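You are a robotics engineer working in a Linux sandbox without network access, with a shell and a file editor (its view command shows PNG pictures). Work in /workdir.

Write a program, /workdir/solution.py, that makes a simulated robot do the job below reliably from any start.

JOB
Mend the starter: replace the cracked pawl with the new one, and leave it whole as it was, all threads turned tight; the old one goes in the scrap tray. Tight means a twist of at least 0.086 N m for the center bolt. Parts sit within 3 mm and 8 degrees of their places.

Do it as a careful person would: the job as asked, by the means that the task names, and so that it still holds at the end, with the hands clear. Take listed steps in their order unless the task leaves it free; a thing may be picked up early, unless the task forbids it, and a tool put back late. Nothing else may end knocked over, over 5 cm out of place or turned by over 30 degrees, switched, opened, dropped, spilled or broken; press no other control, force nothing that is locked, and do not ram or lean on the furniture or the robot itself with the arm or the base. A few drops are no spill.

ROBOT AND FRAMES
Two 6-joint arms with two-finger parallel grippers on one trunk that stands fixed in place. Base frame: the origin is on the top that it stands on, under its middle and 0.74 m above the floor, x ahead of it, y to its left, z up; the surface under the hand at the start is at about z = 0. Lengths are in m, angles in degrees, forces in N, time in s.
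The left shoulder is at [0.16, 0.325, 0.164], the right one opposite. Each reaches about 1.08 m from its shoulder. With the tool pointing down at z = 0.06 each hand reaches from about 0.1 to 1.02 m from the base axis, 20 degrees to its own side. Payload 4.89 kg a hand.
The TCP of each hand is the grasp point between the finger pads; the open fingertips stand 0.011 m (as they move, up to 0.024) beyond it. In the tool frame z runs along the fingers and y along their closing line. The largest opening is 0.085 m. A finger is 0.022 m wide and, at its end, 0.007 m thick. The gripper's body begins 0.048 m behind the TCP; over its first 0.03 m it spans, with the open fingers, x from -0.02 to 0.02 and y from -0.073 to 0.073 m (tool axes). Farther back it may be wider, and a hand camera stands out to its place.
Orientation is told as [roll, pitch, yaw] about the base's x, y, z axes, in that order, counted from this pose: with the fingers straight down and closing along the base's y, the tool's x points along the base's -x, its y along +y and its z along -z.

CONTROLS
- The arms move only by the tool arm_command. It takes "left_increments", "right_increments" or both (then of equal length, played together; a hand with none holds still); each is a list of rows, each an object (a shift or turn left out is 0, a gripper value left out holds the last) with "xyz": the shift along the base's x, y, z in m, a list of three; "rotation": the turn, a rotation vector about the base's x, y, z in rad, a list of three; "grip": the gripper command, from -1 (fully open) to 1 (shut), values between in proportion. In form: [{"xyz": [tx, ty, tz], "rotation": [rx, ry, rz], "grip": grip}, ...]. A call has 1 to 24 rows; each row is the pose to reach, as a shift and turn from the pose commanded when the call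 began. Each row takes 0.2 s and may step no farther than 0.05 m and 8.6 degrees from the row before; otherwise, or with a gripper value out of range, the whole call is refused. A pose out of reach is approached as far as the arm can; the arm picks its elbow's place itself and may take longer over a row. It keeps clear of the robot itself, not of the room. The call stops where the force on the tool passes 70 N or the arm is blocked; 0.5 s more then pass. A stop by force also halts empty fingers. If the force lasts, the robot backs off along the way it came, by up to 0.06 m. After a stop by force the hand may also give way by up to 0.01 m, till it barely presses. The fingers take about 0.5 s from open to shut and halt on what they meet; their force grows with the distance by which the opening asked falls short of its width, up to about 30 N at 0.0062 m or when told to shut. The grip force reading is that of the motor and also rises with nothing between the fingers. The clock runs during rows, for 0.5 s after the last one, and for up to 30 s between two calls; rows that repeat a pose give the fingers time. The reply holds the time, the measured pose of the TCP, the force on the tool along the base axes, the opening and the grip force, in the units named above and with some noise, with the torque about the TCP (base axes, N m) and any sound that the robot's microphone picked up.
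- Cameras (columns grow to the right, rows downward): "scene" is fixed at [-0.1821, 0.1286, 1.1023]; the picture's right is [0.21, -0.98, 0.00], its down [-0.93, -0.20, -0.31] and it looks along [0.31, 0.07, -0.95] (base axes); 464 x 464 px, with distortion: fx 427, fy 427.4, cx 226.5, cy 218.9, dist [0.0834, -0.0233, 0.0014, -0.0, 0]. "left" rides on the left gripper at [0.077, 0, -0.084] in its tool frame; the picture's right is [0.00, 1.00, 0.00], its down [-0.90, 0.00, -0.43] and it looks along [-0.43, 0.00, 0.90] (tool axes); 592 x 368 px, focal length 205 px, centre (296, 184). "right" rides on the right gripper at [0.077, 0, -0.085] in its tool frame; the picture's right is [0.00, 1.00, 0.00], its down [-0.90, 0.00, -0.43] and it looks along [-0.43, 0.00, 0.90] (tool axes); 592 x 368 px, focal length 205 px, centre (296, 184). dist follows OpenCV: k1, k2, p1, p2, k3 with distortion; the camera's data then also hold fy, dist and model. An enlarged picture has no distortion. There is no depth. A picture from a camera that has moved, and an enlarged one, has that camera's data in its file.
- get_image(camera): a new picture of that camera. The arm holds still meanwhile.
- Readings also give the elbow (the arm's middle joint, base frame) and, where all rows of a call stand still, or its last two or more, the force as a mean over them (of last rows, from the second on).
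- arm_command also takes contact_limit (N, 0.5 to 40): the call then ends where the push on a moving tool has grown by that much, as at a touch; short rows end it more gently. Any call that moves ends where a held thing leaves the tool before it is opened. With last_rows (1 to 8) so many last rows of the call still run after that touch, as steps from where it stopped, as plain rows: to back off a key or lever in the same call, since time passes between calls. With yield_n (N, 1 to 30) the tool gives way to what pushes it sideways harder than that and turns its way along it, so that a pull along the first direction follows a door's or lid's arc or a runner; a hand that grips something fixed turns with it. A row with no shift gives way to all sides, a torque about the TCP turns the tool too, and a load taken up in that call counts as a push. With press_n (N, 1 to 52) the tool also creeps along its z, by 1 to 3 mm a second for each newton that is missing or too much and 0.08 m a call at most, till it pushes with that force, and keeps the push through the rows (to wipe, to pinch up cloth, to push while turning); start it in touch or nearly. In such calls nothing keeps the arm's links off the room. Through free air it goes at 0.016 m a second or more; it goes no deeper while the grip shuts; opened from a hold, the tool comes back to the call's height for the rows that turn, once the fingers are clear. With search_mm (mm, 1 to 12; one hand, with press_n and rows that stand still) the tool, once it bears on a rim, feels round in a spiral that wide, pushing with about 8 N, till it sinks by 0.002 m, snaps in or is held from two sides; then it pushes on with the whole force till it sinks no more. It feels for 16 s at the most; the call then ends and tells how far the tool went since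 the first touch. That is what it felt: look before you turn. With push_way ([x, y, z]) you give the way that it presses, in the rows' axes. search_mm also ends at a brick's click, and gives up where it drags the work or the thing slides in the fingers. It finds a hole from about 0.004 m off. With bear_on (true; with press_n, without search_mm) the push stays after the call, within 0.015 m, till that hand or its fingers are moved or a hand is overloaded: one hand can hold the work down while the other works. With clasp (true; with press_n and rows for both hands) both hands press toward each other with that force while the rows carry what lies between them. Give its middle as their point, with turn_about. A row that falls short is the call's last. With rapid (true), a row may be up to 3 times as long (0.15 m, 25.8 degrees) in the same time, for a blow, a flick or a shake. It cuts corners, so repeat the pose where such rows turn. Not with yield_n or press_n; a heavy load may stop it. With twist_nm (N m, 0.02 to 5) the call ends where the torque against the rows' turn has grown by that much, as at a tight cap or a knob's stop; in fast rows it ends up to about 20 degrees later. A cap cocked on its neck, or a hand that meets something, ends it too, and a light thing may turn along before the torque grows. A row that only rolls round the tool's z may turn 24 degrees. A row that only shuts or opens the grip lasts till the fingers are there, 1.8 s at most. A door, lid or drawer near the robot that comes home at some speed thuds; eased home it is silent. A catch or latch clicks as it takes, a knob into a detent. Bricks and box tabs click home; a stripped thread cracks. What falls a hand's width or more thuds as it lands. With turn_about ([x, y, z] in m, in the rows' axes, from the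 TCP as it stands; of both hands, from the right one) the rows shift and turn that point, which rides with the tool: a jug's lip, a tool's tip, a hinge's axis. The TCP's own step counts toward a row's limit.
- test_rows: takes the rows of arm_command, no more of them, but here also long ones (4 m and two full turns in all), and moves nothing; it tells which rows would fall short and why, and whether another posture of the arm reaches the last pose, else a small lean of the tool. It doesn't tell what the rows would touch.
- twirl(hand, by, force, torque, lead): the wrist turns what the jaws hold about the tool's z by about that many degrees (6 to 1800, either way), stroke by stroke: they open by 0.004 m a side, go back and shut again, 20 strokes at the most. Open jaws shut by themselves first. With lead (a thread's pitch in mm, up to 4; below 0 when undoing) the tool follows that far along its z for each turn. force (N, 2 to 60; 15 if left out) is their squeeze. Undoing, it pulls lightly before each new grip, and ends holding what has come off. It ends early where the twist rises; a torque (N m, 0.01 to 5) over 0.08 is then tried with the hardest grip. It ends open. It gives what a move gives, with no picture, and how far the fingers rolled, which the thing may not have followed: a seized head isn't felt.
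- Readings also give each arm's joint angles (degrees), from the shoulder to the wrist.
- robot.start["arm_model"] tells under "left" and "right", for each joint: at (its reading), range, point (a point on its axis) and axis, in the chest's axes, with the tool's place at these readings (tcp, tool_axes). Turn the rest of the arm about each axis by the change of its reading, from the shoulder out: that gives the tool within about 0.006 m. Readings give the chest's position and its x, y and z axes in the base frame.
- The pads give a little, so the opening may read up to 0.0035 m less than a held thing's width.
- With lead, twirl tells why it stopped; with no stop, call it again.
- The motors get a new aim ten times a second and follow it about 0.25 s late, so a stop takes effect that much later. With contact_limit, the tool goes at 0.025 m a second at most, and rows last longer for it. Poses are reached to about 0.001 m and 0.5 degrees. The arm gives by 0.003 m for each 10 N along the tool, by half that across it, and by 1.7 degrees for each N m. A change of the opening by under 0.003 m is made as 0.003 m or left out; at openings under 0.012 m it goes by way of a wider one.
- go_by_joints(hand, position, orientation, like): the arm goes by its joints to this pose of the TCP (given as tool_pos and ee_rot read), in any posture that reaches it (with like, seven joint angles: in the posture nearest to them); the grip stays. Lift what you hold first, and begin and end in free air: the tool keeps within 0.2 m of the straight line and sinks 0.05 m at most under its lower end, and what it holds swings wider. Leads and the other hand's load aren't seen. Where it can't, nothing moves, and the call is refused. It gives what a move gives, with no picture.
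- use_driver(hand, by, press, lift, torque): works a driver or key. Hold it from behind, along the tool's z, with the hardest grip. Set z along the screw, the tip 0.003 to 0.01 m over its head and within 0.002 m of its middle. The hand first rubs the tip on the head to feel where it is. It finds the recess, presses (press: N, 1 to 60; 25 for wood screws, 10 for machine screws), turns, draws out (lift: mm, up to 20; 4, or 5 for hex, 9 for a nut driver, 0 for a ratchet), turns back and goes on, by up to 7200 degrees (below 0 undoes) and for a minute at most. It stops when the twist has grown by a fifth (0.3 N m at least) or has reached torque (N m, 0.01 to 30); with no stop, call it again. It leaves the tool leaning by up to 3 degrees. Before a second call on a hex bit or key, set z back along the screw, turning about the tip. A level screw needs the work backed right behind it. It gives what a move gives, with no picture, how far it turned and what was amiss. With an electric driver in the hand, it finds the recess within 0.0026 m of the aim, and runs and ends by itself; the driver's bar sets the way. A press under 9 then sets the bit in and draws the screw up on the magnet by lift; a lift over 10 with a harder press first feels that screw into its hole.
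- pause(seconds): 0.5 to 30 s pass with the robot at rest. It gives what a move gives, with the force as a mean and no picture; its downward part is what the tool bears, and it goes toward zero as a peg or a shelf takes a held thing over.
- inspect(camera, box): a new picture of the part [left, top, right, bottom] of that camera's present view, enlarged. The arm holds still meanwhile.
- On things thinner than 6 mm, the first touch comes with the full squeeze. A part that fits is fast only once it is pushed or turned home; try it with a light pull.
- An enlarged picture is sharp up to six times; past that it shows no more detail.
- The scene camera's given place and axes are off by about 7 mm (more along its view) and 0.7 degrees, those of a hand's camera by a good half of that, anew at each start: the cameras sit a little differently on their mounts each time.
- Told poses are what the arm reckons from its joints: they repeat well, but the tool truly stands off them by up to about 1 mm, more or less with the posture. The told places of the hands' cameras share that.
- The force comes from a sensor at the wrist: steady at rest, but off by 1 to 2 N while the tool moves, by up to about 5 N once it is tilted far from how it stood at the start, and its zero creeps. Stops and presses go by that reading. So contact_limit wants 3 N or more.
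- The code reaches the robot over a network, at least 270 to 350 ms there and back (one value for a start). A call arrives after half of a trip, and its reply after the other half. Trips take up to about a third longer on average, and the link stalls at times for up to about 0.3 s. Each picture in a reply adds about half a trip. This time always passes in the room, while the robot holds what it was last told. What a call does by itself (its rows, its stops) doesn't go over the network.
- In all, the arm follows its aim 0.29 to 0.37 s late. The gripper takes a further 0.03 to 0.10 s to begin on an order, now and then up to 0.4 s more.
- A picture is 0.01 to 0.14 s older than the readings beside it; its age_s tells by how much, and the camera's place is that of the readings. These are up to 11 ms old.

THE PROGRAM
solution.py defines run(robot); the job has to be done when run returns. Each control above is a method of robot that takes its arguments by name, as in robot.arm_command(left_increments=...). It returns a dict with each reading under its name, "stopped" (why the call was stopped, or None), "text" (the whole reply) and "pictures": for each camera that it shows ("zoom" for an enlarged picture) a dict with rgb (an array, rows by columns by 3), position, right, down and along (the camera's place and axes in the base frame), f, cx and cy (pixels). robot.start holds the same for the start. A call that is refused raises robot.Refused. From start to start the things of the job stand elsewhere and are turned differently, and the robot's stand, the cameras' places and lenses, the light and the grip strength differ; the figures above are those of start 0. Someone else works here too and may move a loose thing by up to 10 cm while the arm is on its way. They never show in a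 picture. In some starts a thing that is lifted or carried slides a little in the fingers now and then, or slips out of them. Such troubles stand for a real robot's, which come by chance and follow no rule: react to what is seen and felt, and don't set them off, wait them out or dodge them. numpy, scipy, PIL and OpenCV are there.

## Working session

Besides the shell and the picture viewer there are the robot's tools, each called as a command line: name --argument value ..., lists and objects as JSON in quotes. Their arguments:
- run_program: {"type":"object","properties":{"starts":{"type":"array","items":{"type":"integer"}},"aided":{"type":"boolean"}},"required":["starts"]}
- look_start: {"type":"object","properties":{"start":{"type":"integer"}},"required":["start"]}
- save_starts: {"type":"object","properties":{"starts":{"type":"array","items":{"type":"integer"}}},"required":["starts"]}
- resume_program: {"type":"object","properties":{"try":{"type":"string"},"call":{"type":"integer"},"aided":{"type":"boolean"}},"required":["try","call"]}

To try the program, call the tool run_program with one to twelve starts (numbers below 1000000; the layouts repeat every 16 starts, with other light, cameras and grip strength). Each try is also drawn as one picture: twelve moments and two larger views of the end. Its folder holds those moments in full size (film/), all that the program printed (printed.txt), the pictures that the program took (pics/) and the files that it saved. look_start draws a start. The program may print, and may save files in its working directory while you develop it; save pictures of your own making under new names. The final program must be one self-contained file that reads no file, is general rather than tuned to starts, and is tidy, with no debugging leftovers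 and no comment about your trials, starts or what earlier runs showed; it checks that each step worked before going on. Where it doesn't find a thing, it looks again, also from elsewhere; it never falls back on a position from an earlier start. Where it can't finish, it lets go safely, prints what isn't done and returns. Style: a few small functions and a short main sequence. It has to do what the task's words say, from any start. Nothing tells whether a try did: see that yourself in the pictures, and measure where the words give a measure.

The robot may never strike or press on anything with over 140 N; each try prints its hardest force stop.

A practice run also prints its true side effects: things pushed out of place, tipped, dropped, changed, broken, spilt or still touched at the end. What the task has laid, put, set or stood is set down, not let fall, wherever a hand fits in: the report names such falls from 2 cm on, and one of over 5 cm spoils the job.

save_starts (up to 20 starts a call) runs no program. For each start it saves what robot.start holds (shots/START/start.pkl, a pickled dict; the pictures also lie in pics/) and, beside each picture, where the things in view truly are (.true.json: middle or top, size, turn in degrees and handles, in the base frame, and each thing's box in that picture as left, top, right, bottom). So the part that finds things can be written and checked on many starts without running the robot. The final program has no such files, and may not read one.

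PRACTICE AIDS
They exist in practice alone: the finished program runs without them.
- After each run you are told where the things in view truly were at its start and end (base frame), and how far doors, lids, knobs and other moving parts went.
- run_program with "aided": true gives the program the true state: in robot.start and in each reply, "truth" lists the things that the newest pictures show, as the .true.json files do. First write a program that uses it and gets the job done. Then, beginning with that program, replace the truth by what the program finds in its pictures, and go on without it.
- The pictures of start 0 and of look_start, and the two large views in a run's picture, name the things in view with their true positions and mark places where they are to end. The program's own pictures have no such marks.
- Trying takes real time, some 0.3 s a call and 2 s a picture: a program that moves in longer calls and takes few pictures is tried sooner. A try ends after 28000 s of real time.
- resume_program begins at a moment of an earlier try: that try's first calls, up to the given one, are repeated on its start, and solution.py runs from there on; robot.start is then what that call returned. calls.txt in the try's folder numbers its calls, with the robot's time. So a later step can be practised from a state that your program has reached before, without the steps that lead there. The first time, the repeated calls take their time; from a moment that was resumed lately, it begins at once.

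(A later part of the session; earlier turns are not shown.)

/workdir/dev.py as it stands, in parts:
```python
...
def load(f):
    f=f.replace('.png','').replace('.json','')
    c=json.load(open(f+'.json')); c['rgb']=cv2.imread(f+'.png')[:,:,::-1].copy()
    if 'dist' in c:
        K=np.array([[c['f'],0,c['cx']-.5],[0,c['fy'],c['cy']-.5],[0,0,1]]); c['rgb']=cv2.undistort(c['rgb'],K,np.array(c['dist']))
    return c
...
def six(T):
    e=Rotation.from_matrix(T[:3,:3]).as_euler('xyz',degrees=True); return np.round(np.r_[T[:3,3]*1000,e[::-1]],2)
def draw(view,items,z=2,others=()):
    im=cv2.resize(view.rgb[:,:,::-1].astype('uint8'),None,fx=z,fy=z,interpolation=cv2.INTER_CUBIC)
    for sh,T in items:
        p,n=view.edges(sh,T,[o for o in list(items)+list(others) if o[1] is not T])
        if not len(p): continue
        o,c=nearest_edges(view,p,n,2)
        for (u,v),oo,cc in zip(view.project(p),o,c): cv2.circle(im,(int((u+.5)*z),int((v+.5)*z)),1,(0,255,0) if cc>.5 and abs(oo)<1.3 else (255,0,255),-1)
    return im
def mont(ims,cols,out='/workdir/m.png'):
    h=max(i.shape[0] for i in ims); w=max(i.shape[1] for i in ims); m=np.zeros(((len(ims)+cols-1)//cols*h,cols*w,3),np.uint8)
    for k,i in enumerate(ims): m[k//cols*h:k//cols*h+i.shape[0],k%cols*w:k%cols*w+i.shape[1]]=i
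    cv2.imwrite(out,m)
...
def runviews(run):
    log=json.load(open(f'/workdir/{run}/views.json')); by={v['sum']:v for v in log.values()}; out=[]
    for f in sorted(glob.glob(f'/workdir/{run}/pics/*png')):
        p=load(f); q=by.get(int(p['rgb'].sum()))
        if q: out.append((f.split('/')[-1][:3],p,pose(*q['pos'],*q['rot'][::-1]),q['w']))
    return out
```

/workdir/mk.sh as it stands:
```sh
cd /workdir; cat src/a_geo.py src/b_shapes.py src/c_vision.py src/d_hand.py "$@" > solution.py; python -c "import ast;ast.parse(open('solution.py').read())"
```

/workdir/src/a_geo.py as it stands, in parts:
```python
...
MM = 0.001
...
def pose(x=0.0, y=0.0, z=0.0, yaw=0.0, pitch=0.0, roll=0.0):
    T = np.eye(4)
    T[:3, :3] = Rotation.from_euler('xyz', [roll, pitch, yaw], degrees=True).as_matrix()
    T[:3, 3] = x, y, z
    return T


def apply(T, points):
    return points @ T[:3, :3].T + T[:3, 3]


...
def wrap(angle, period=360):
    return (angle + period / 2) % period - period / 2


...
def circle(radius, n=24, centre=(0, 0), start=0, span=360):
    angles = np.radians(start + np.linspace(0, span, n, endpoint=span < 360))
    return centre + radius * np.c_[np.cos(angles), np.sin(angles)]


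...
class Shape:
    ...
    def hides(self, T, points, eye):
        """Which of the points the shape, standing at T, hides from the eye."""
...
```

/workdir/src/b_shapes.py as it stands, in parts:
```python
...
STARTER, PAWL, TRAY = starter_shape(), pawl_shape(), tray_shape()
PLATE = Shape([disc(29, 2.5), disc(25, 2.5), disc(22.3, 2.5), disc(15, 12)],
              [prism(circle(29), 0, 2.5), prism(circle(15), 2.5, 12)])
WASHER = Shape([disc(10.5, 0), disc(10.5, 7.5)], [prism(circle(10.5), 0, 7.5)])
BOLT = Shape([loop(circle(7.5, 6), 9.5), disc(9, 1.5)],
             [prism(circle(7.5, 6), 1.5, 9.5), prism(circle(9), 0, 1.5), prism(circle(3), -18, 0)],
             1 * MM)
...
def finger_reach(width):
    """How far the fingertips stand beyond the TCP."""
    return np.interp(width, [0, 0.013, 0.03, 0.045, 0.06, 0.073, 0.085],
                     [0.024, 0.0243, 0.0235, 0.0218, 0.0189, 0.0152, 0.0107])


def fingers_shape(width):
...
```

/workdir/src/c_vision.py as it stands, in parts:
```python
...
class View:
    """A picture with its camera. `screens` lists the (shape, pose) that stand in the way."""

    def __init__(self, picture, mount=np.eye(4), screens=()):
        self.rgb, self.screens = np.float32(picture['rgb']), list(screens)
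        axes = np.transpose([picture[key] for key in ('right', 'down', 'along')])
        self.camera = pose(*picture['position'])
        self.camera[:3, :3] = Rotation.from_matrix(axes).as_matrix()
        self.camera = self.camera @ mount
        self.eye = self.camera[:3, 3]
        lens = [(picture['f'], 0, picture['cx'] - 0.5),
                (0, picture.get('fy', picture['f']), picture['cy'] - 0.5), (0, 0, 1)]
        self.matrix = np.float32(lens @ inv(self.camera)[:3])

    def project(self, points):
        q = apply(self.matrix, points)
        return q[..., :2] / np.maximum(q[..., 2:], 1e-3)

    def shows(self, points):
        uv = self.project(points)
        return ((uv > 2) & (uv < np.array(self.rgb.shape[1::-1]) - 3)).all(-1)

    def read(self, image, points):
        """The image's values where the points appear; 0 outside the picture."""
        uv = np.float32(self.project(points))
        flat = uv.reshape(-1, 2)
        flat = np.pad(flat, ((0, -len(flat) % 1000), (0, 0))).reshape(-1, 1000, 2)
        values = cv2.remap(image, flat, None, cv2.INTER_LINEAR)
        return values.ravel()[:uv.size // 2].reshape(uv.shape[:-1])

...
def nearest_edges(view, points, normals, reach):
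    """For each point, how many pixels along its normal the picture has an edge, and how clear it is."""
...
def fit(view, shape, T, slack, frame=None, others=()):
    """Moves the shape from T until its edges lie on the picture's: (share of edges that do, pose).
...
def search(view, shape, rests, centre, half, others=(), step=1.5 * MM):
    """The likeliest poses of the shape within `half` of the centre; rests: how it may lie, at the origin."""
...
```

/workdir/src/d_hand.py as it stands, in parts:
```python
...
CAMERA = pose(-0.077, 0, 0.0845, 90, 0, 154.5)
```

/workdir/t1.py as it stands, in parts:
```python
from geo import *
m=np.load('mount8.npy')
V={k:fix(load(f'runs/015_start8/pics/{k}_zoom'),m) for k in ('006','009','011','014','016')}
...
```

View /workdir/m.png

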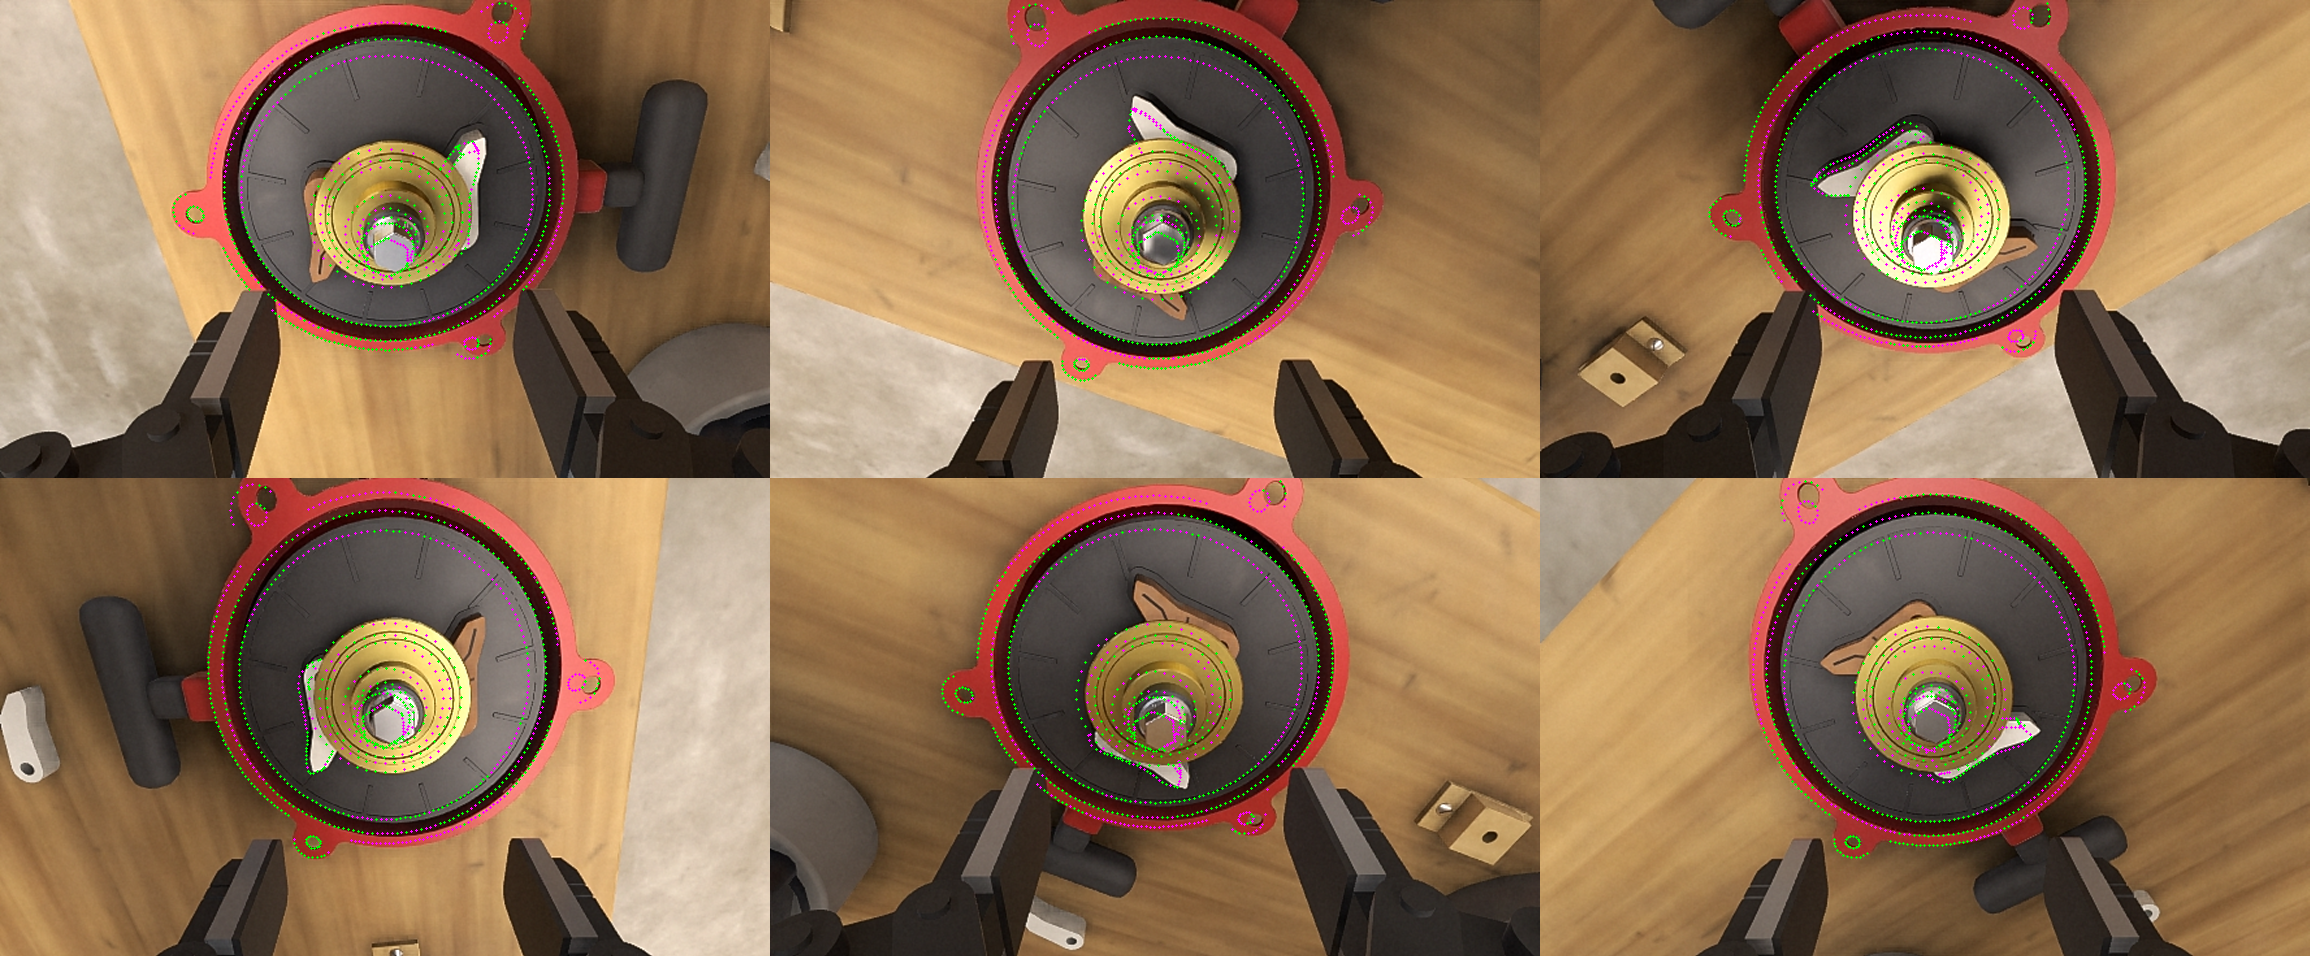

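```bash
cd /workdir; cat > t7.py <<'E'
from dev import *
for r in (26,12):
    vs=runviews(f'runs/018_start{r}')
    for n,p,H,w in vs:
        Hc=View(p).camera@inv(CAMERA)
        print(n,six(H),'cam-derived minus told:',np.round(wrap(six(Hc)-six(H)),2),w,p.get('age_s'))
E
python t7.py
```

```text
017 [ 219.6   -0.4  329.4 -179.9   -0.3    0.3] cam-derived minus told: [-0.45  0.47  0.22  0.   -0.01 -0.03] 0.0 0.023
022 [220.   -0.3 330.1 -89.7  -0.2  -0. ] cam-derived minus told: [0.13 0.76 0.32 0.06 0.03 0.04] 0.0 0.05
026 [220.   -0.3 329.8  -0.3   0.2   0. ] cam-derived minus told: [0.24 0.67 0.18 0.04 0.04 0.01] 0.0 0.018
029 [219.9  -0.3 330.3  90.3   0.2   0.2] cam-derived minus told: [ 0.07  0.68  0.02  0.02  0.09 -0.06] 0.0 0.042
037 [ 26.  199.7 120.7 -69.2  -0.1   0.2] cam-derived minus told: [-0.02  0.73  0.08  0.01 -0.04 -0.02] 0.0605 0.033
040 [ 55.9 195.4 119.6  -9.3   0.4   0. ] cam-derived minus told: [-0.23  0.86  0.25 -0.02  0.01 -0.05] 0.0605 0.045
044 [ 25.8 199.8 119.3  50.9  -0.2  -0.1] cam-derived minus told: [-0.03  1.05  0.44 -0.05  0.02  0.03] 0.0605 0.027
048 [ 15.9 228.2 120.3 110.6   0.1   0.2] cam-derived minus told: [-0.24  0.79  0.4  -0.01  0.05 -0.03] 0.0605 0.038
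051 [ 25.6 199.3 120.2 170.5  -0.2  -0.3] cam-derived minus told: [-0.29  0.83  0.18  0.03  0.06  0.07] 0.0605 0.02
055 [   6.5  176.8  119.7 -128.8    0.4    0.1] cam-derived minus told: [ 0.03  0.86  0.14 -0.06 -0.06  0.09] 0.0605 0.032
060 [200.6 -99.6 200.2 179.9  -0.2   0.1] cam-derived minus told: [-0.22  0.5  -0.01 -0.02 -0.02  0.01] 0.0851 0.03
062 [200.6 -99.6 200.2 179.9  -0.2   0.1] cam-derived minus told: [-0.22  0.5  -0.01 -0.02 -0.02  0.01] 0.0703 0.027
064 [200.6 -99.6 200.2 179.9  -0.2   0.1] cam-derived minus told: [-0.22  0.5  -0.01 -0.02 -0.02  0.01] 0.0553 0.038
067 [200.6 -99.6 200.2 179.9  -0.2   0.1] cam-derived minus told: [-0.22  0.5  -0.01 -0.02 -0.02  0.01] 0.0304 0.026
069 [200.6 -99.6 200.2 179.9  -0.2   0.1] cam-derived minus told: [-0.23  0.5   0.   -0.02 -0.02  0.01] 0.0133 0.047
018 [219.7  -0.2 330.  180.   -0.4  -0.2] cam-derived minus told: [ 0.33 -0.57  0.02 -0.02  0.01  0.06] 0.0 0.034
024 [219.6  -0.2 330.3  89.9   0.1   0.2] cam-derived minus told: [ 0.45 -0.52 -0.1  -0.1   0.05  0.02] 0.0 0.049
028 [220.5   0.2 329.8   0.2   0.1  -0.1] cam-derived minus told: [ 0.31 -0.87 -0.18  0.03 -0.04 -0.09] 0.0 0.042
031 [220.2  -0.5 329.7 -90.1   0.   -0.1] cam-derived minus told: [ 0.11 -1.02 -0.48  0.01 -0.02 -0.01] 0.0 0.017
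039 [ 160.1 -146.9  120.1   83.3   -0.1   -0.1] cam-derived minus told: [ 0.32 -0.62  0.13 -0.06  0.08  0.  ] 0.0605 0.02
043 [ 187.6 -135.   119.9   23.6    0.3   -0. ] cam-derived minus told: [ 0.21 -0.76 -0.09 -0.05 -0.01 -0.04] 0.0605 0.019
046 [ 160.2 -147.   120.1  -36.8   -0.2    0.2] cam-derived minus told: [ 0.58 -1.04  0.27  0.01  0.    0.01] 0.0605 0.017
050 [ 156.5 -176.9  120.1  -96.7    0.2   -0.2] cam-derived minus told: [ 0.28 -0.89  0.07 -0.05 -0.03  0.07] 0.0605 0.049
053 [ 159.8 -147.   120.  -156.5   -0.2    0.1] cam-derived minus told: [ 0.12 -0.85 -0.13  0.01  0.    0.06] 0.0605 0.045
057 [ 135.9 -129.2  120.2  143.5    0.3   -0.2] cam-derived minus told: [ 0.48 -0.69 -0.07  0.01  0.05  0.  ] 0.0605 0.035
061 [ 199.9   99.9  200.  -180.     0.     0. ] cam-derived minus told: [-0.01 -0.22 -0.19 -0.02  0.    0.04] 0.0853 0.046
064 [ 199.9   99.9  200.  -180.     0.     0. ] cam-derived minus told: [-0.01 -0.23 -0.19 -0.02  0.    0.04] 0.0703 0.031
066 [ 199.9   99.9  200.  -180.     0.     0. ] cam-derived minus told: [-0.01 -0.22 -0.19 -0.02  0.    0.04] 0.0552 0.044
069 [ 199.9   99.9  200.  -180.     0.     0. ] cam-derived minus told: [-0.01 -0.22 -0.19 -0.02  0.    0.04] 0.0304 0.029
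071 [ 199.9   99.9  200.  -180.     0.     0. ] cam-derived minus told: [-0.01 -0.22 -0.19 -0.02  0.    0.03] 0.0132 0.034
```

```bash
cd /workdir; python - <<'E'
s=open('src/c_vision.py').read()
a=s.index('    def __init__(self, picture, mount'); b=s.index('        self.eye =')
s=s[:a]+'''    def __init__(self, picture, camera=None, screens=()):
        self.rgb, self.camera, self.screens = np.float32(picture['rgb']), camera, list(screens)
        if camera is None:
            axes = np.transpose([picture[key] for key in ('right', 'down', 'along')])
            self.camera = pose(*picture['position'])
            self.camera[:3, :3] = Rotation.from_matrix(axes).as_matrix()
'''+s[b:]
open('src/c_vision.py','w').write(s)
E
cat > t6.py <<'E'
from dev import *
from scipy.optimize import least_squares
TR={26:(.026,.2,-88),21:(.052,.165,-104),12:(.16,-.147,86),3:(.074,-.179,91)}
sets={}
for r,t in TR.items():
    vs=runviews(f'runs/018_start{r}'); L=[]
    for n,p,H,w in vs[4:-5]:
        v=View(p); H=v.camera@inv(CAMERA); v.screens=[(fingers_shape(w),H)]
        oth=[(PLATE,pose(*t[:2],.038))]
        c=search(v,STARTER,[pose(z=z*MM,yaw=t[2]) for z in np.arange(-9,10,1.5)],np.r_[t[:2],0],.009,oth,1*MM)
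        s,T=max((fit(v,STARTER,T,[.001,.001,.001,1,.5,.5],others=oth) for T in c[:3]),key=lambda q:q[0])
        print(r,n,round(s,2),six(T)); L.append((p,H,w,T))
    # mount from the poses
    def res(x):
        M=pose(*x[:6]); S=pose(*x[6:9],x[9])
        return np.concatenate([(six(inv(S)@H@M@inv(H)@T)*0+np.r_[(inv(S)@H@M@inv(H)@T)[:3,3]*1000,Rotation.from_matrix((inv(S)@H@M@inv(H)@T)[:3,:3]).as_rotvec()*57.3*2]) for p,H,w,T in L]+[[x[8]*1e4]])
    o=least_squares(res,np.r_[np.zeros(6),t[0],t[1],0,t[2]],x_scale=[1e-3]*3+[1]*3+[1e-3]*3+[1])
    print('  M',six(pose(*o.x[:6])),'S',o.x[6:],'rms',np.std(o.fun[:-1].reshape(-1,6),0))
    sets[r]=(L,o.x)
pickle.dump(sets,open('sets.pkl','wb'))
E
python t6.py
```

```text
26 037 0.86 [ 22.15 202.36  -2.78 -87.99   0.15   0.03]
26 040 0.93 [ 22.74 197.89  -2.6  -87.95   0.16   0.09]
26 044 0.85 [ 26.84 196.17  -2.92 -88.01  -0.02   0.04]
26 048 0.88 [ 30.56 199.02  -3.24 -88.    -0.06  -0.07]
26 051 0.84 [ 29.93 203.24  -2.77 -88.09   0.08  -0.  ]
26 055 0.93 [ 25.44 204.93  -2.86 -88.15   0.07  -0.03]
  M [ 3.02  3.26  2.87 -0.28 -0.02 -0.02] S [  0.0263   0.2006  -0.     -88.3114] rms [0.0942 0.0901 0.1906 0.1168 0.1367 0.1349]
21 038 0.88 [  54.17  167.44    0.94 -103.8     0.03   -0.05]
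21 042 0.93 [  49.79  167.93    1.25 -103.82   -0.07    0.05]
21 045 0.88 [  46.48  165.39    1.1  -103.68    0.04   -0.07]
21 049 0.9 [  47.64  161.03    1.31 -103.71   -0.09   -0.03]
21 052 0.86 [  51.78  159.76    0.71 -103.73    0.04   -0.17]
21 056 0.89 [  54.76  162.74    0.93 -103.84    0.26   -0.09]
  M [ 1.83 -4.19 -1.04 -0.64 -0.02  0.03] S [   0.0508    0.1641    0.     -104.4021] rms [0.1845 0.0743 0.1938 0.1585 0.2012 0.119 ]
12 039 0.89 [ 156.81 -152.75    6.59   86.12    0.28   -0.03]
12 043 0.93 [ 155.13 -147.44    6.48   86.02    0.12   -0.18]
12 046 0.87 [ 158.34 -143.51    6.96   86.1     0.07   -0.13]
12 050 0.84 [ 163.46 -144.53    6.66   85.95    0.01    0.11]
12 053 0.9 [ 165.72 -149.23    6.43   86.16    0.08   -0.02]
12 057 0.88 [ 162.4  -153.14    6.64   86.05    0.06    0.03]
  M [ 4.49 -2.98 -6.62 -0.34  0.    0.03] S [ 0.1603 -0.1484 -0.     85.7276] rms [0.1818 0.0852 0.1752 0.1814 0.1767 0.1373]
3 037 0.8 [  73.09 -179.78    8.05   90.98    0.37   -0.  ]
3 040 0.91 [  72.65 -178.11    7.63   91.      0.09    0.11]
3 044 0.89 [  73.46 -176.12    7.67   91.3    -0.09   -0.18]
3 048 0.84 [  75.4  -176.67    7.52   90.95   -0.01    0.02]
3 051 0.88 [  76.52 -177.91    7.47   91.09   -0.07   -0.03]
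3 055 0.88 [  75.09 -179.57    7.83   91.04    0.08   -0.06]
  M [ 1.67 -0.62 -7.67 -0.15 -0.09  0.01] S [ 0.0744 -0.178  -0.     90.9054] rms [0.193  0.1521 0.2029 0.2099 0.2118 0.2349]
```

```bash
cd /workdir; cat > t8.py <<'E'
from dev import *
sets=pickle.load(open('sets.pkl','rb')); ims=[]
for r in (26,12,3):
    M=pose(*sets[r][1][:6])
    for n,p,H,w in runviews(f'runs/018_start{r}')[-5:]:
        v=View(p,M@CAMERA); sh=fingers_shape(w)
        s,T=fit(v,sh,np.eye(4),[.001,.001,.001,.4,.4,.4]); print(r,w,round(s,2),six(T))
        if r!=3 and abs(w-0.055)<0.02 : ims.append(draw(v,[(sh,np.eye(4))],2))
mont(ims,2)
E
python t8.py
```

```text
26 0.0851 0.66 [-0.61 -0.12 -1.9  -0.37 -0.43  0.67]
26 0.0703 0.69 [ 0.88  0.23 -1.85 -0.04 -0.1   0.13]
26 0.0553 0.63 [ 1.54  0.16 -1.45  0.14 -0.14  0.3 ]
26 0.0304 0.58 [ 2.13  0.3  -1.51 -0.14 -0.03 -0.02]
26 0.0133 0.88 [ 1.49  0.39 -0.68 -0.34 -0.54 -0.26]
12 0.0853 0.57 [ 0.36  0.18 -2.58  0.01 -0.03  0.1 ]
12 0.0703 0.62 [ 0.67  0.25 -0.44  0.13 -0.02 -0.54]
12 0.0552 0.56 [ 0.82  0.16  0.42 -0.18  0.3  -0.03]
12 0.0304 0.74 [ 2.24  0.2  -2.28  0.06 -0.16 -0.01]
12 0.0132 0.77 [ 1.89  0.28 -1.52 -0.11 -0.21 -0.05]
3 0.0851 0.68 [ 0.48  0.09 -2.06 -0.21  0.07  0.03]
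3 0.0703 0.69 [ 0.82  0.14 -0.11 -0.19  0.16 -0.37]
3 0.0551 0.65 [ 1.41 -0.28 -0.63  0.28 -0.24  0.31]
3 0.0303 0.64 [ 2.58  0.14 -1.92 -0.09 -0.23 -0.06]
3 0.0133 0.82 [ 1.82  0.17 -0.67 -0.2  -0.07 -0.06]
```

View /workdir/m.png

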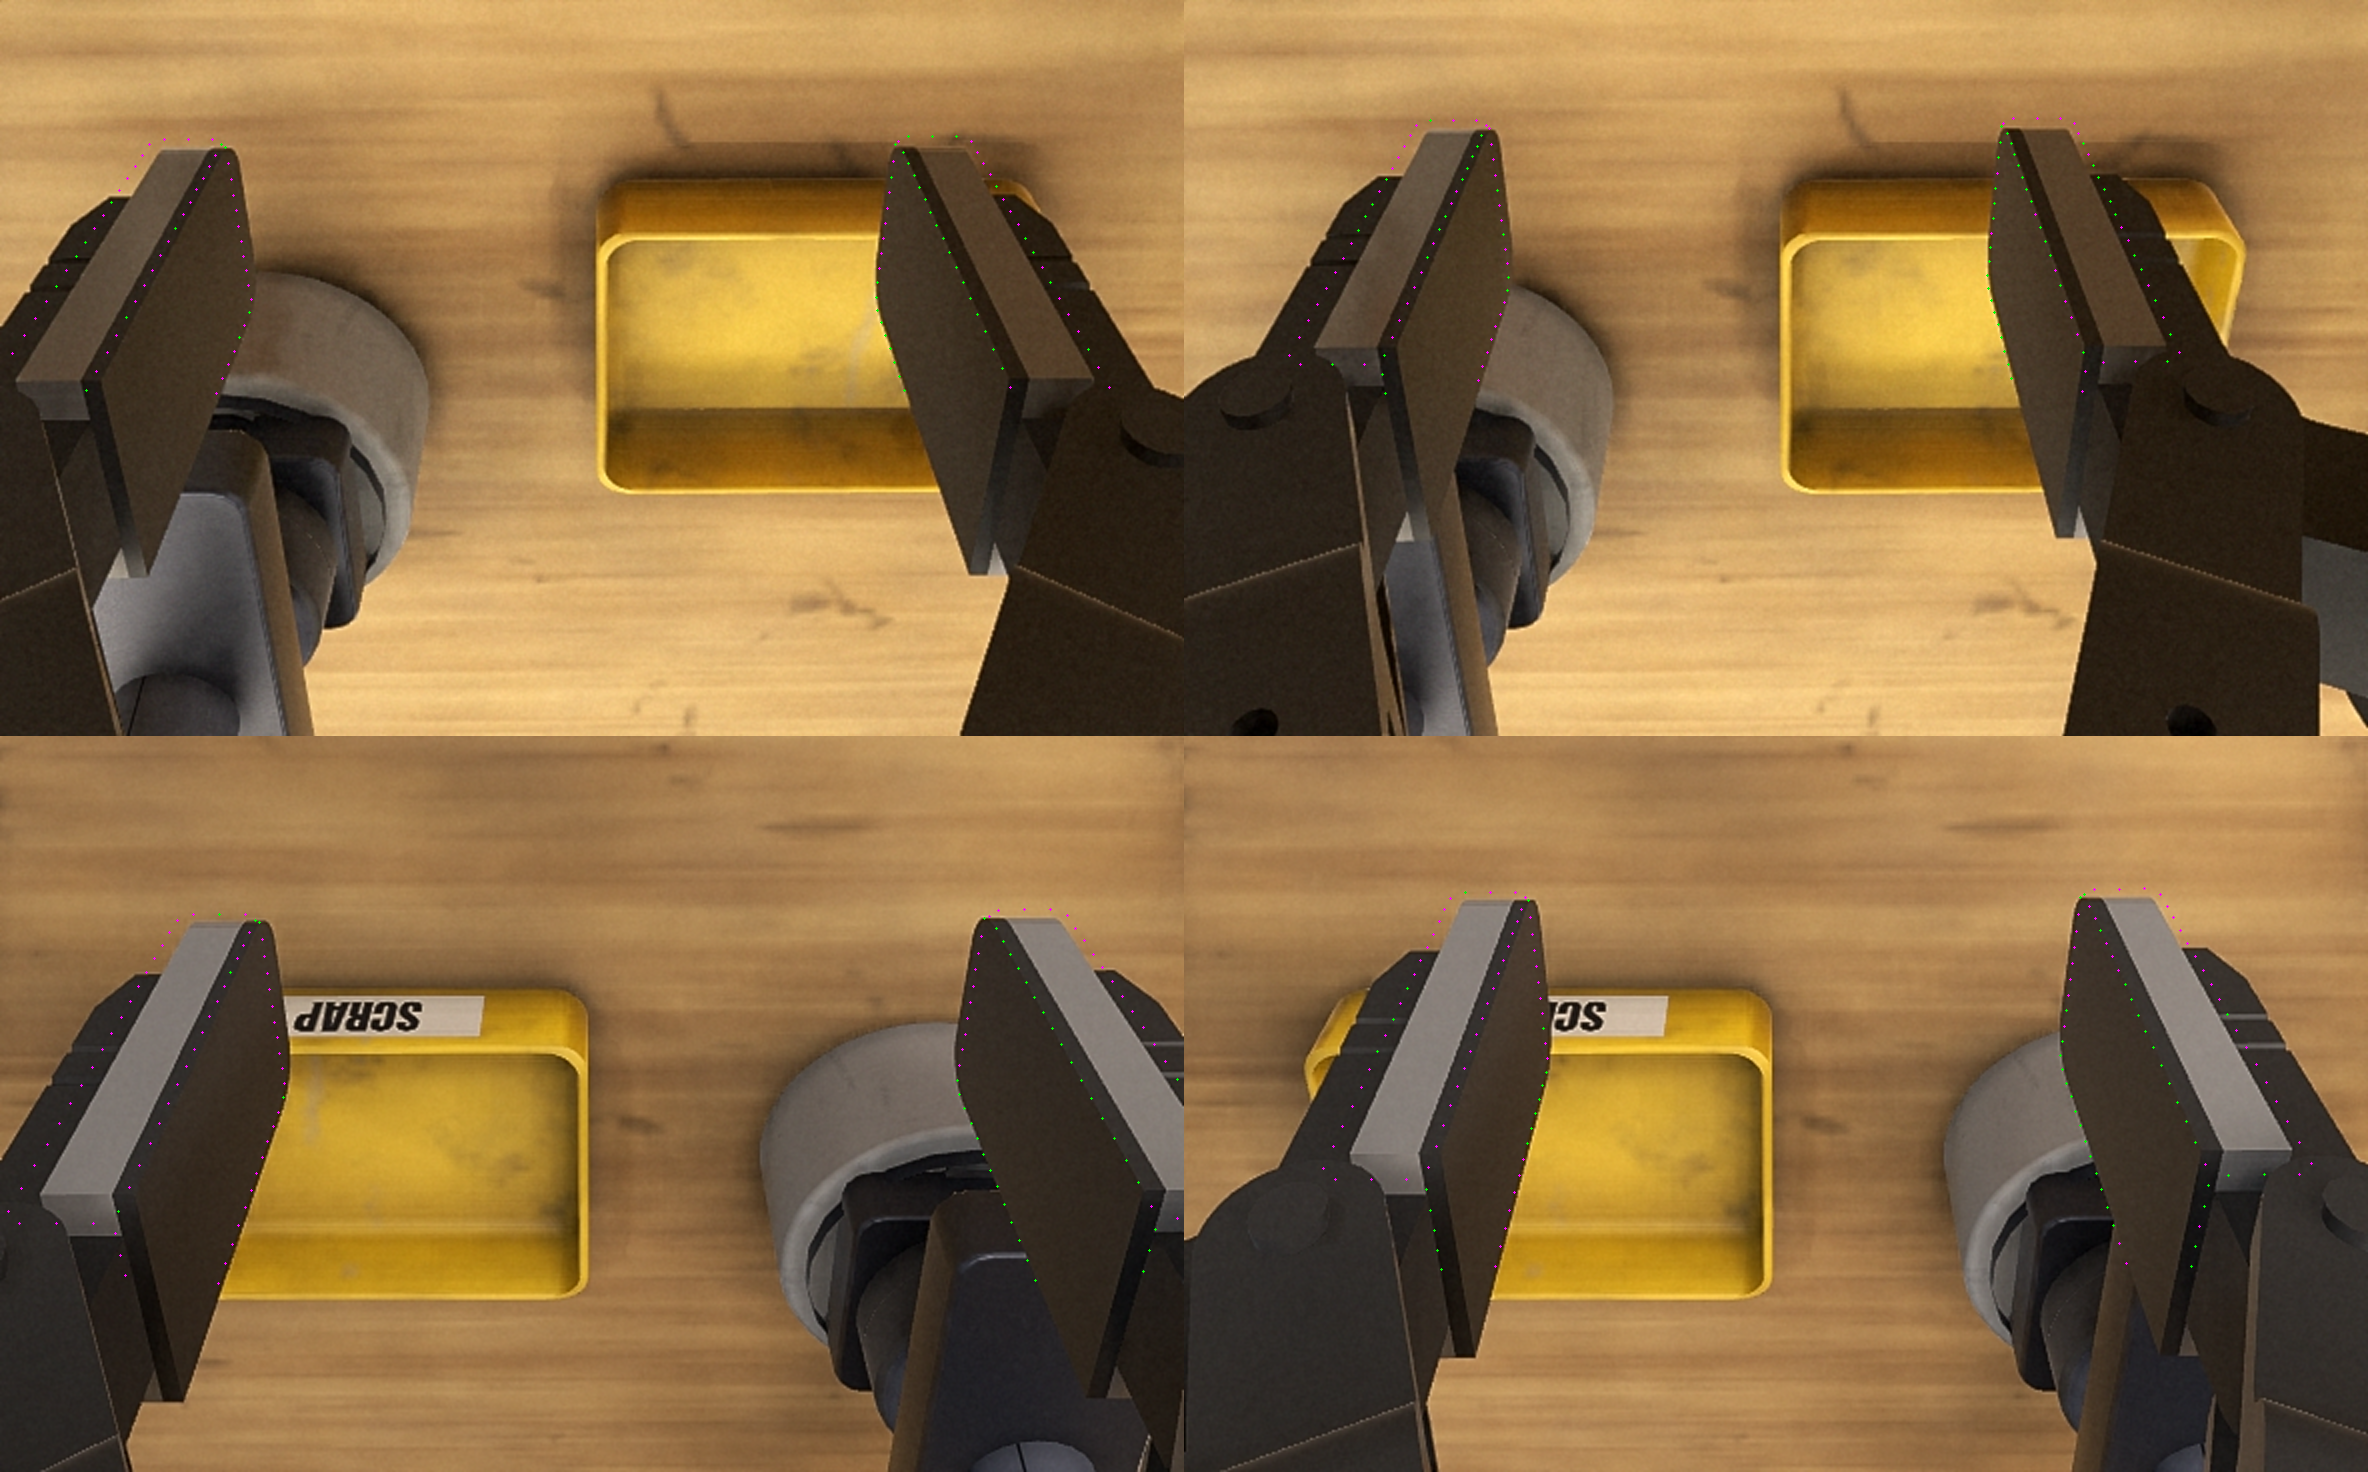

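```bash
cd /workdir; cat > bundle.py <<'E'
from dev import *
from scipy.optimize import least_squares
D=dict(ri=64.7,zr=30.5,ro=70.,rr=59.,eR=77.,eh=3.3,er=9.,sh=9.7,pt=5.2,ph=3.6,pr=29.,pz=2.5,hr=15.,wr=10.5,fr=9.,fz=1.5,hx=7.5,
       px=9.,py=25.,a=11.,t0=0.,t1=1.3,t2=6.4,z0=0.,L=37.5,w85=0.,w70=0.,w30=0.,w13=0.)
def circ(r,z,n,c=(0,0),s=0,span=360):
    a=np.radians(s+(np.arange(n)+.5)/n*span); return np.c_[c[0]+r*np.cos(a),c[1]+r*np.sin(a),z+0*a]*MM,np.c_[-np.sin(a),np.cos(a),0*a]
def seg(a,b,n):
    a,b=np.array(a,float),np.array(b,float); return (a+(b-a)*((np.arange(n)+.5)/n)[:,None])*MM,np.tile((b-a)/norm(b-a),(n,1))
def model(d,kind,w=0):
    L={}
    if kind!='f':
        L['ri']=circ(d['ri'],d['zr'],90); L['rr']=circ(d['rr'],26,80)
        for a in(-90,30,150):
            e=circle(d['eR'],1,start=a)[0]
            L['eh%d'%a]=circ(d['eh'],d['zr'],10,e); L['er%d'%a]=circ(d['er'],d['zr'],10,e,a-70,140); L['ro%d'%a]=circ(d['ro'],d['zr'],30,(0,0),a+14,92 if a!=30 else 36)
    if kind=='whole':
        L['pr']=circ(d['pr'],38+d['pz'],50); L['pb']=circ(d['pr'],38,50); L['hr']=circ(d['hr'],50,30); L['wr']=circ(d['wr'],57.5,24)
        h=circle(d['hx'],6)
        for i in range(6): L['hx%d'%i]=seg(np.r_[h[i],67],np.r_[h[i-1],67],4)
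    if kind=='bare':
        L['sh']=circ(d['sh'],38,30); L['pt']=circ(d['pt'],54,20); L['ph']=circ(d['ph'],54,16)
    if kind=='f':
        tip=-finger_reach(w)/MM+d['z0']+d.get('w%d'%round(w*1000),0); i=w/MM/2; a=d['a']
        for s in(-1,1):
            y0,y1,y2=s*(i+d['t0']),s*(i+d['t1']),s*(i+d['t2']); top=tip+d['L']
            L['f1%d'%s]=seg((-a,y1,tip+3),(-a,y1,top),16); L['f2%d'%s]=seg((-a,y2,tip+3),(-a,y2,top),16)
            L['f3%d'%s]=seg((-a,y1,top),(-a,y2,top),6); L['f4%d'%s]=seg((-a,y1,tip),(-a,y2,tip),6)
            L['f5%d'%s]=seg((-a+3,y0,tip),(a-3,y0,tip),10); L['f6%d'%s]=seg((a,y0,tip+3),(a,y0,top),16); L['f7%d'%s]=seg((a,y0,top),(a,y1,top),2)
    return np.vstack([v[0] for v in L.values()]),np.vstack([v[1] for v in L.values()]),np.concatenate([[k[:2]]*len(v[0]) for k,v in L.items()])
sets=pickle.load(open('sets.pkl','rb')); V=[]; X={}
for r in sets:
    X['M%d'%r]=sets[r][1][:6]*[1e3,1e3,1e3,1,1,1]; X['S%d'%r]=sets[r][1][[6,7,9]]*[1e3,1e3,1]
    for k,(n,p,H,w) in enumerate(runviews(f'runs/018_start{r}')[4:]):
        V.append(dict(p=p,H=View(p).camera@inv(CAMERA),w=w,kind='whole' if k<6 else 'f',M='M%d'%r,S='S%d'%r))
m=np.load('mount8.npy'); M=np.eye(4); M[:3,:3]=Rotation.from_rotvec(m[3:]).as_matrix(); M[:3,3]=m[:3]; X['M8']=six(CAMERA@M@inv(CAMERA))
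X['Sa']=np.array([156.3,20.6,-84.6]); X['Sb']=np.array([155.4,21.3,-83.])
for run,ns,kind,S,w in [('015',(6,9,11,14,16),'whole','Sa',.085),('009',(71,73,75,78,80,82,84),'bare','Sb',.05)]:
    for n in ns:
        p=load(f'runs/{run}_start8/pics/{n:03d}_zoom'); V.append(dict(p=p,H=View(p).camera@inv(CAMERA),w=w,kind=kind,M='M8',S=S))
for i,v in enumerate(V):
    if v['kind']!='f': X['N%d'%i]=np.zeros(3)
for k in D: X[k]=np.array([D[k]])
keys=list(X); idx=np.cumsum([0]+[len(X[k]) for k in keys]); x=np.concatenate([X[k] for k in keys]); x0=x.copy()
un=lambda x:{k:x[a:b] for k,a,b in zip(keys,idx,idx[1:])}
P6=lambda q:pose(*q[:3]*MM,*q[3:])
def geom(X,i):
    v=V[i]; d={k:X[k][0] for k in D}; pts,ways,tag=model(d,v['kind'],v['w'])
    if v['kind']=='f': return pts,ways,tag,P6(X[v['M']])@CAMERA,np.eye(4),np.eye(4)
    s=X[v['S']]; S=pose(s[0]*MM,s[1]*MM,0,s[2]); H=pose(*X['N%d'%i]*MM)@v['H']
    return apply(S,pts),ways@S[:3,:3].T,tag,H@P6(X[v['M']])@CAMERA,S,H
def proj(p,C,pts):
    q=apply(inv(C),pts); return q[:,:2]/q[:,2:]*p['f']+[p['cx']-.5,p['cy']-.5]
for reach in (7,5,3,2,2):
    X=un(x); obs=[]
    for i,v in enumerate(V):
        pts,ways,tag,C,S,H=geom(X,i); view=View(v['p'],C); keep=view.shows(pts)
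        if v['kind']!='f':
            sc=[(fingers_shape(v['w']),H),(PAWL,S@pose(.009,.025,.026,180)),(PAWL,S@pose(-.009,-.025,.026))]
            if v['kind']=='whole':
                for sh,z,own in [(PLATE,.038,'pr'),(WASHER,.05,'wr'),(BOLT,.0575,'hx')]: keep&=~sh.hides(S@pose(z=z),pts,view.eye)|(tag==own)&(own=='hx')
            else: sc.append((STARTER,S))
            for sh,T in sc: keep&=~sh.hides(T,pts,view.eye)
        al=view.project(pts+ways*MM)-view.project(pts); nr=al[:,::-1]*(1,-1)/norm(al,axis=1,keepdims=True)
        o,c=nearest_edges(view,pts,nr,reach*(1.6 if v['kind']=='f' else 1)); keep&=(c>.5)&(abs(o)<2*reach)
        obs.append((keep,nr,view.project(pts)+nr*o[:,None],tag))
    def res1(X,i):
        pts,_,_,C,_,_=geom(X,i); k,nr,t,_=obs[i]; return ((proj(V[i]['p'],C,pts)-t)*nr).sum(1)[k]
    for it in range(2):
        X=un(x); A=np.zeros((len(x),)*2); b=np.zeros(len(x)); R=[]
        for i,v in enumerate(V):
            r=res1(X,i); R.append(r); use=[k for k in keys if k in D or k in(v['M'],v['S'],'N%d'%i)]; J=np.zeros((len(r),len(x)))
            for k in use:
                for j in range(idx[keys.index(k)],idx[keys.index(k)+1]):
                    y=x.copy(); y[j]+=.01; J[:,j]=(res1(un(y),i)-r)/.01
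            w=1/(1+(r/(.25*reach))**2); A+=J.T*w@J; b-=J.T*w@r
        sig=np.concatenate([[.03]*3 if k[0]=='N' else [30.]*len(X[k]) for k in keys]); A+=np.diag(1/sig**2); b-=(x-x0)/sig**2
        x+=np.linalg.solve(A,b)
    print(reach,np.median(abs(np.concatenate(R))))
X=un(x); print({k:round(float(X[k][0]),2) for k in D})
for k in keys:
    if k[0] in 'MS': print(k,X[k].round(2))
tags=np.concatenate([o[3][o[0]] for o in obs]); R=np.concatenate(R)
print({t:round(float(np.median(abs(R[tags==t]))),2) for t in np.unique(tags)})
pickle.dump(X,open('bundle.pkl','wb'))
E
time python bundle.py
```

```text
7 0.3529918762210016
5 0.3148370521680593
3 0.29226906899904137
2 0.2703202955079158
2 0.26558378115205133
{'ri': 64.78, 'zr': 29.68, 'ro': 70.7, 'rr': 60.05, 'eR': 76.74, 'eh': 3.35, 'er': 9.06, 'sh': 9.86, 'pt': 5.42, 'ph': 3.1, 'pr': 28.69, 'pz': 2.78, 'hr': 14.96, 'wr': 10.35, 'fr': 9.0, 'fz': 1.5, 'hx': 7.24, 'px': 9.0, 'py': 25.0, 'a': 10.77, 't0': -0.08, 't1': 1.6, 't2': 6.68, 'z0': 1.93, 'L': 36.08, 'w85': 0.25, 'w70': -0.13, 'w30': 0.26, 'w13': 0.43}
M26 [ 2.65  2.89  4.44 -0.07  0.06  0.2 ]
S26 [ 26.24 200.55 -88.15]
M21 [ 1.6  -4.03  0.53 -0.32  0.11 -0.  ]
S21 [  50.78  164.04 -104.08]
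M12 [ 4.16 -3.26 -5.15 -0.14  0.06  0.2 ]
S12 [ 160.36 -148.4    85.85]
M3 [ 1.14 -0.77 -6.2   0.21 -0.11  0.16]
S3 [  74.43 -178.     91.17]
M8 [ 4.12 -1.5  -4.41  0.08  0.33 -0.1 ]
Sa [156.35  20.66 -84.43]
Sb [155.44  21.37 -83.29]
{np.str_('eh'): 0.34, np.str_('er'): 0.28, np.str_('f1'): 0.24, np.str_('f2'): 0.26, np.str_('f3'): 0.97, np.str_('f4'): 0.89, np.str_('f5'): 1.97, np.str_('f6'): 0.31, np.str_('f7'): 1.91, np.str_('hr'): 0.31, np.str_('hx'): 0.36, np.str_('pb'): 0.43, np.str_('ph'): 0.67, np.str_('pr'): 0.29, np.str_('pt'): 0.48, np.str_('ri'): 0.21, np.str_('ro'): 0.24, np.str_('rr'): 0.2, np.str_('sh'): 0.52, np.str_('wr'): 0.34}
real	0m17.833s
user	0m32.744s
sys	0m0.147s
```

```bash
cd /workdir; sed -i "s/w13=0.)/w13=0.,zs=-1.5,Ls=37.,a2=11.)/; s/seg((-a+3,y0,tip),(a-3,y0,tip),10)/seg((-a+4,y0,tip+d['zs']),(a-4,y0,tip+d['zs']),10)/; s/seg((a,y0,tip+3),(a,y0,top),16)/seg((d['a2'],y0,tip+4),(d['a2'],y0,top),16)/; s/seg((a,y0,top),(a,y1,top),2)/seg((d['a2'],y0,tip+d['Ls']),(d['a2'],y1,tip+d['Ls']),2)/; s/z0=0.,L=37.5/z0=1.5,L=36./; s/ro=70.,rr=59./ro=70.7,rr=60./; s/zr=30.5/zr=29.8/" bundle.py
python - <<'E'
s=open('/workdir/bundle.py').read()
s=s.replace("[.03]*3 if k[0]=='N' else","[.03]*3 if k[0]=='N' else [.001] if k in FIX else").replace("sets=pickle","import sys; FIX=sys.argv[1:]\nsets=pickle")
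s+='''
ims=[]
for i in (7,18,8,19):
    pts,ways,tag,C,S,H=geom(X,i); view=View(V[i]['p'],C); im=cv2.resize((255*(view.rgb[:,:,::-1]/255)**.6).astype('uint8'),None,fx=3,fy=3,interpolation=cv2.INTER_CUBIC)
    for u,v in view.project(pts): cv2.circle(im,(int((u+.5)*3),int((v+.5)*3)),1,(0,255,0),-1)
    ims.append(im[100:1100,:700] if i<8 else im[100:1100,1076:] if i==18 else im[100:1100,200:900])
mont(ims[:3],3)
'''
open('/workdir/bundle.py','w').write(s)
E
python bundle.py | tail -14; python bundle.py pr | tail -14
```

```text
2 0.2528141288273757
{'ri': 64.86, 'zr': 29.73, 'ro': 70.78, 'rr': 60.14, 'eR': 76.87, 'eh': 3.41, 'er': 9.04, 'sh': 9.87, 'pt': 5.43, 'ph': 3.12, 'pr': 28.76, 'pz': 2.67, 'hr': 14.96, 'wr': 10.32, 'fr': 9.0, 'fz': 1.5, 'hx': 7.26, 'px': 9.0, 'py': 25.0, 'a': 11.24, 't0': 0.02, 't1': 1.55, 't2': 6.62, 'z0': 3.11, 'L': 35.28, 'w85': -0.19, 'w70': -0.28, 'w30': -0.06, 'w13': 0.15, 'zs': -3.51, 'Ls': 36.59, 'a2': 10.69}
M26 [ 2.3   2.88  4.62 -0.04 -0.08  0.21]
S26 [ 26.25 200.54 -88.11]
M21 [ 1.26 -4.04  0.67 -0.33 -0.05  0.  ]
S21 [  50.78  164.04 -104.08]
M12 [ 3.86 -3.26 -4.74 -0.17 -0.04  0.19]
S12 [ 160.35 -148.4    85.82]
M3 [ 0.85 -0.78 -5.98  0.19 -0.24  0.16]
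S3 [  74.43 -178.     91.17]
M8 [ 4.01 -1.51 -4.17  0.08  0.3  -0.1 ]
Sa [156.34  20.65 -84.41]
Sb [155.45  21.37 -83.34]
{np.str_('eh'): 0.33, np.str_('er'): 0.26, np.str_('f1'): 0.22, np.str_('f2'): 0.22, np.str_('f3'): 1.27, np.str_('f4'): 0.45, np.str_('f5'): 0.26, np.str_('f6'): 0.22, np.str_('f7'): 1.35, np.str_('hr'): 0.35, np.str_('hx'): 0.39, np.str_('pb'): 0.41, np.str_('ph'): 0.6, np.str_('pr'): 0.29, np.str_('pt'): 0.61, np.str_('ri'): 0.22, np.str_('ro'): 0.24, np.str_('rr'): 0.2, np.str_('sh'): 0.54, np.str_('wr'): 0.37}
2 0.25791113249287556
{'ri': 65.01, 'zr': 29.71, 'ro': 70.95, 'rr': 60.27, 'eR': 77.02, 'eh': 3.39, 'er': 9.08, 'sh': 9.93, 'pt': 5.5, 'ph': 3.15, 'pr': 29.0, 'pz': 2.24, 'hr': 14.99, 'wr': 10.33, 'fr': 9.0, 'fz': 1.5, 'hx': 7.29, 'px': 9.0, 'py': 25.0, 'a': 11.48, 't0': 0.02, 't1': 1.55, 't2': 6.62, 'z0': 3.5, 'L': 35.28, 'w85': -0.18, 'w70': -0.28, 'w30': -0.07, 'w13': 0.16, 'zs': -3.5, 'Ls': 36.53, 'a2': 10.44}
M26 [ 2.07  2.88  5.01 -0.03 -0.13  0.21]
S26 [ 26.26 200.55 -88.1 ]
M21 [ 1.03 -4.04  1.06 -0.33 -0.09 -0.  ]
S21 [  50.78  164.04 -104.09]
M12 [ 3.64 -3.26 -4.35 -0.17 -0.09  0.18]
S12 [ 160.33 -148.4    85.82]
M3 [ 0.63 -0.78 -5.62  0.2  -0.28  0.16]
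S3 [  74.43 -178.     91.18]
M8 [ 3.76 -1.51 -3.78  0.07  0.25 -0.12]
Sa [156.33  20.64 -84.38]
Sb [155.45  21.38 -83.38]
{np.str_('eh'): 0.32, np.str_('er'): 0.27, np.str_('f1'): 0.21, np.str_('f2'): 0.23, np.str_('f3'): 1.23, np.str_('f4'): 0.46, np.str_('f5'): 0.24, np.str_('f6'): 0.23, np.str_('f7'): 0.92, np.str_('hr'): 0.37, np.str_('hx'): 0.41, np.str_('pb'): 0.44, np.str_('ph'): 0.55, np.str_('pr'): 0.29, np.str_('pt'): 0.39, np.str_('ri'): 0.23, np.str_('ro'): 0.24, np.str_('rr'): 0.19, np.str_('sh'): 0.5, np.str_('wr'): 0.37}
```

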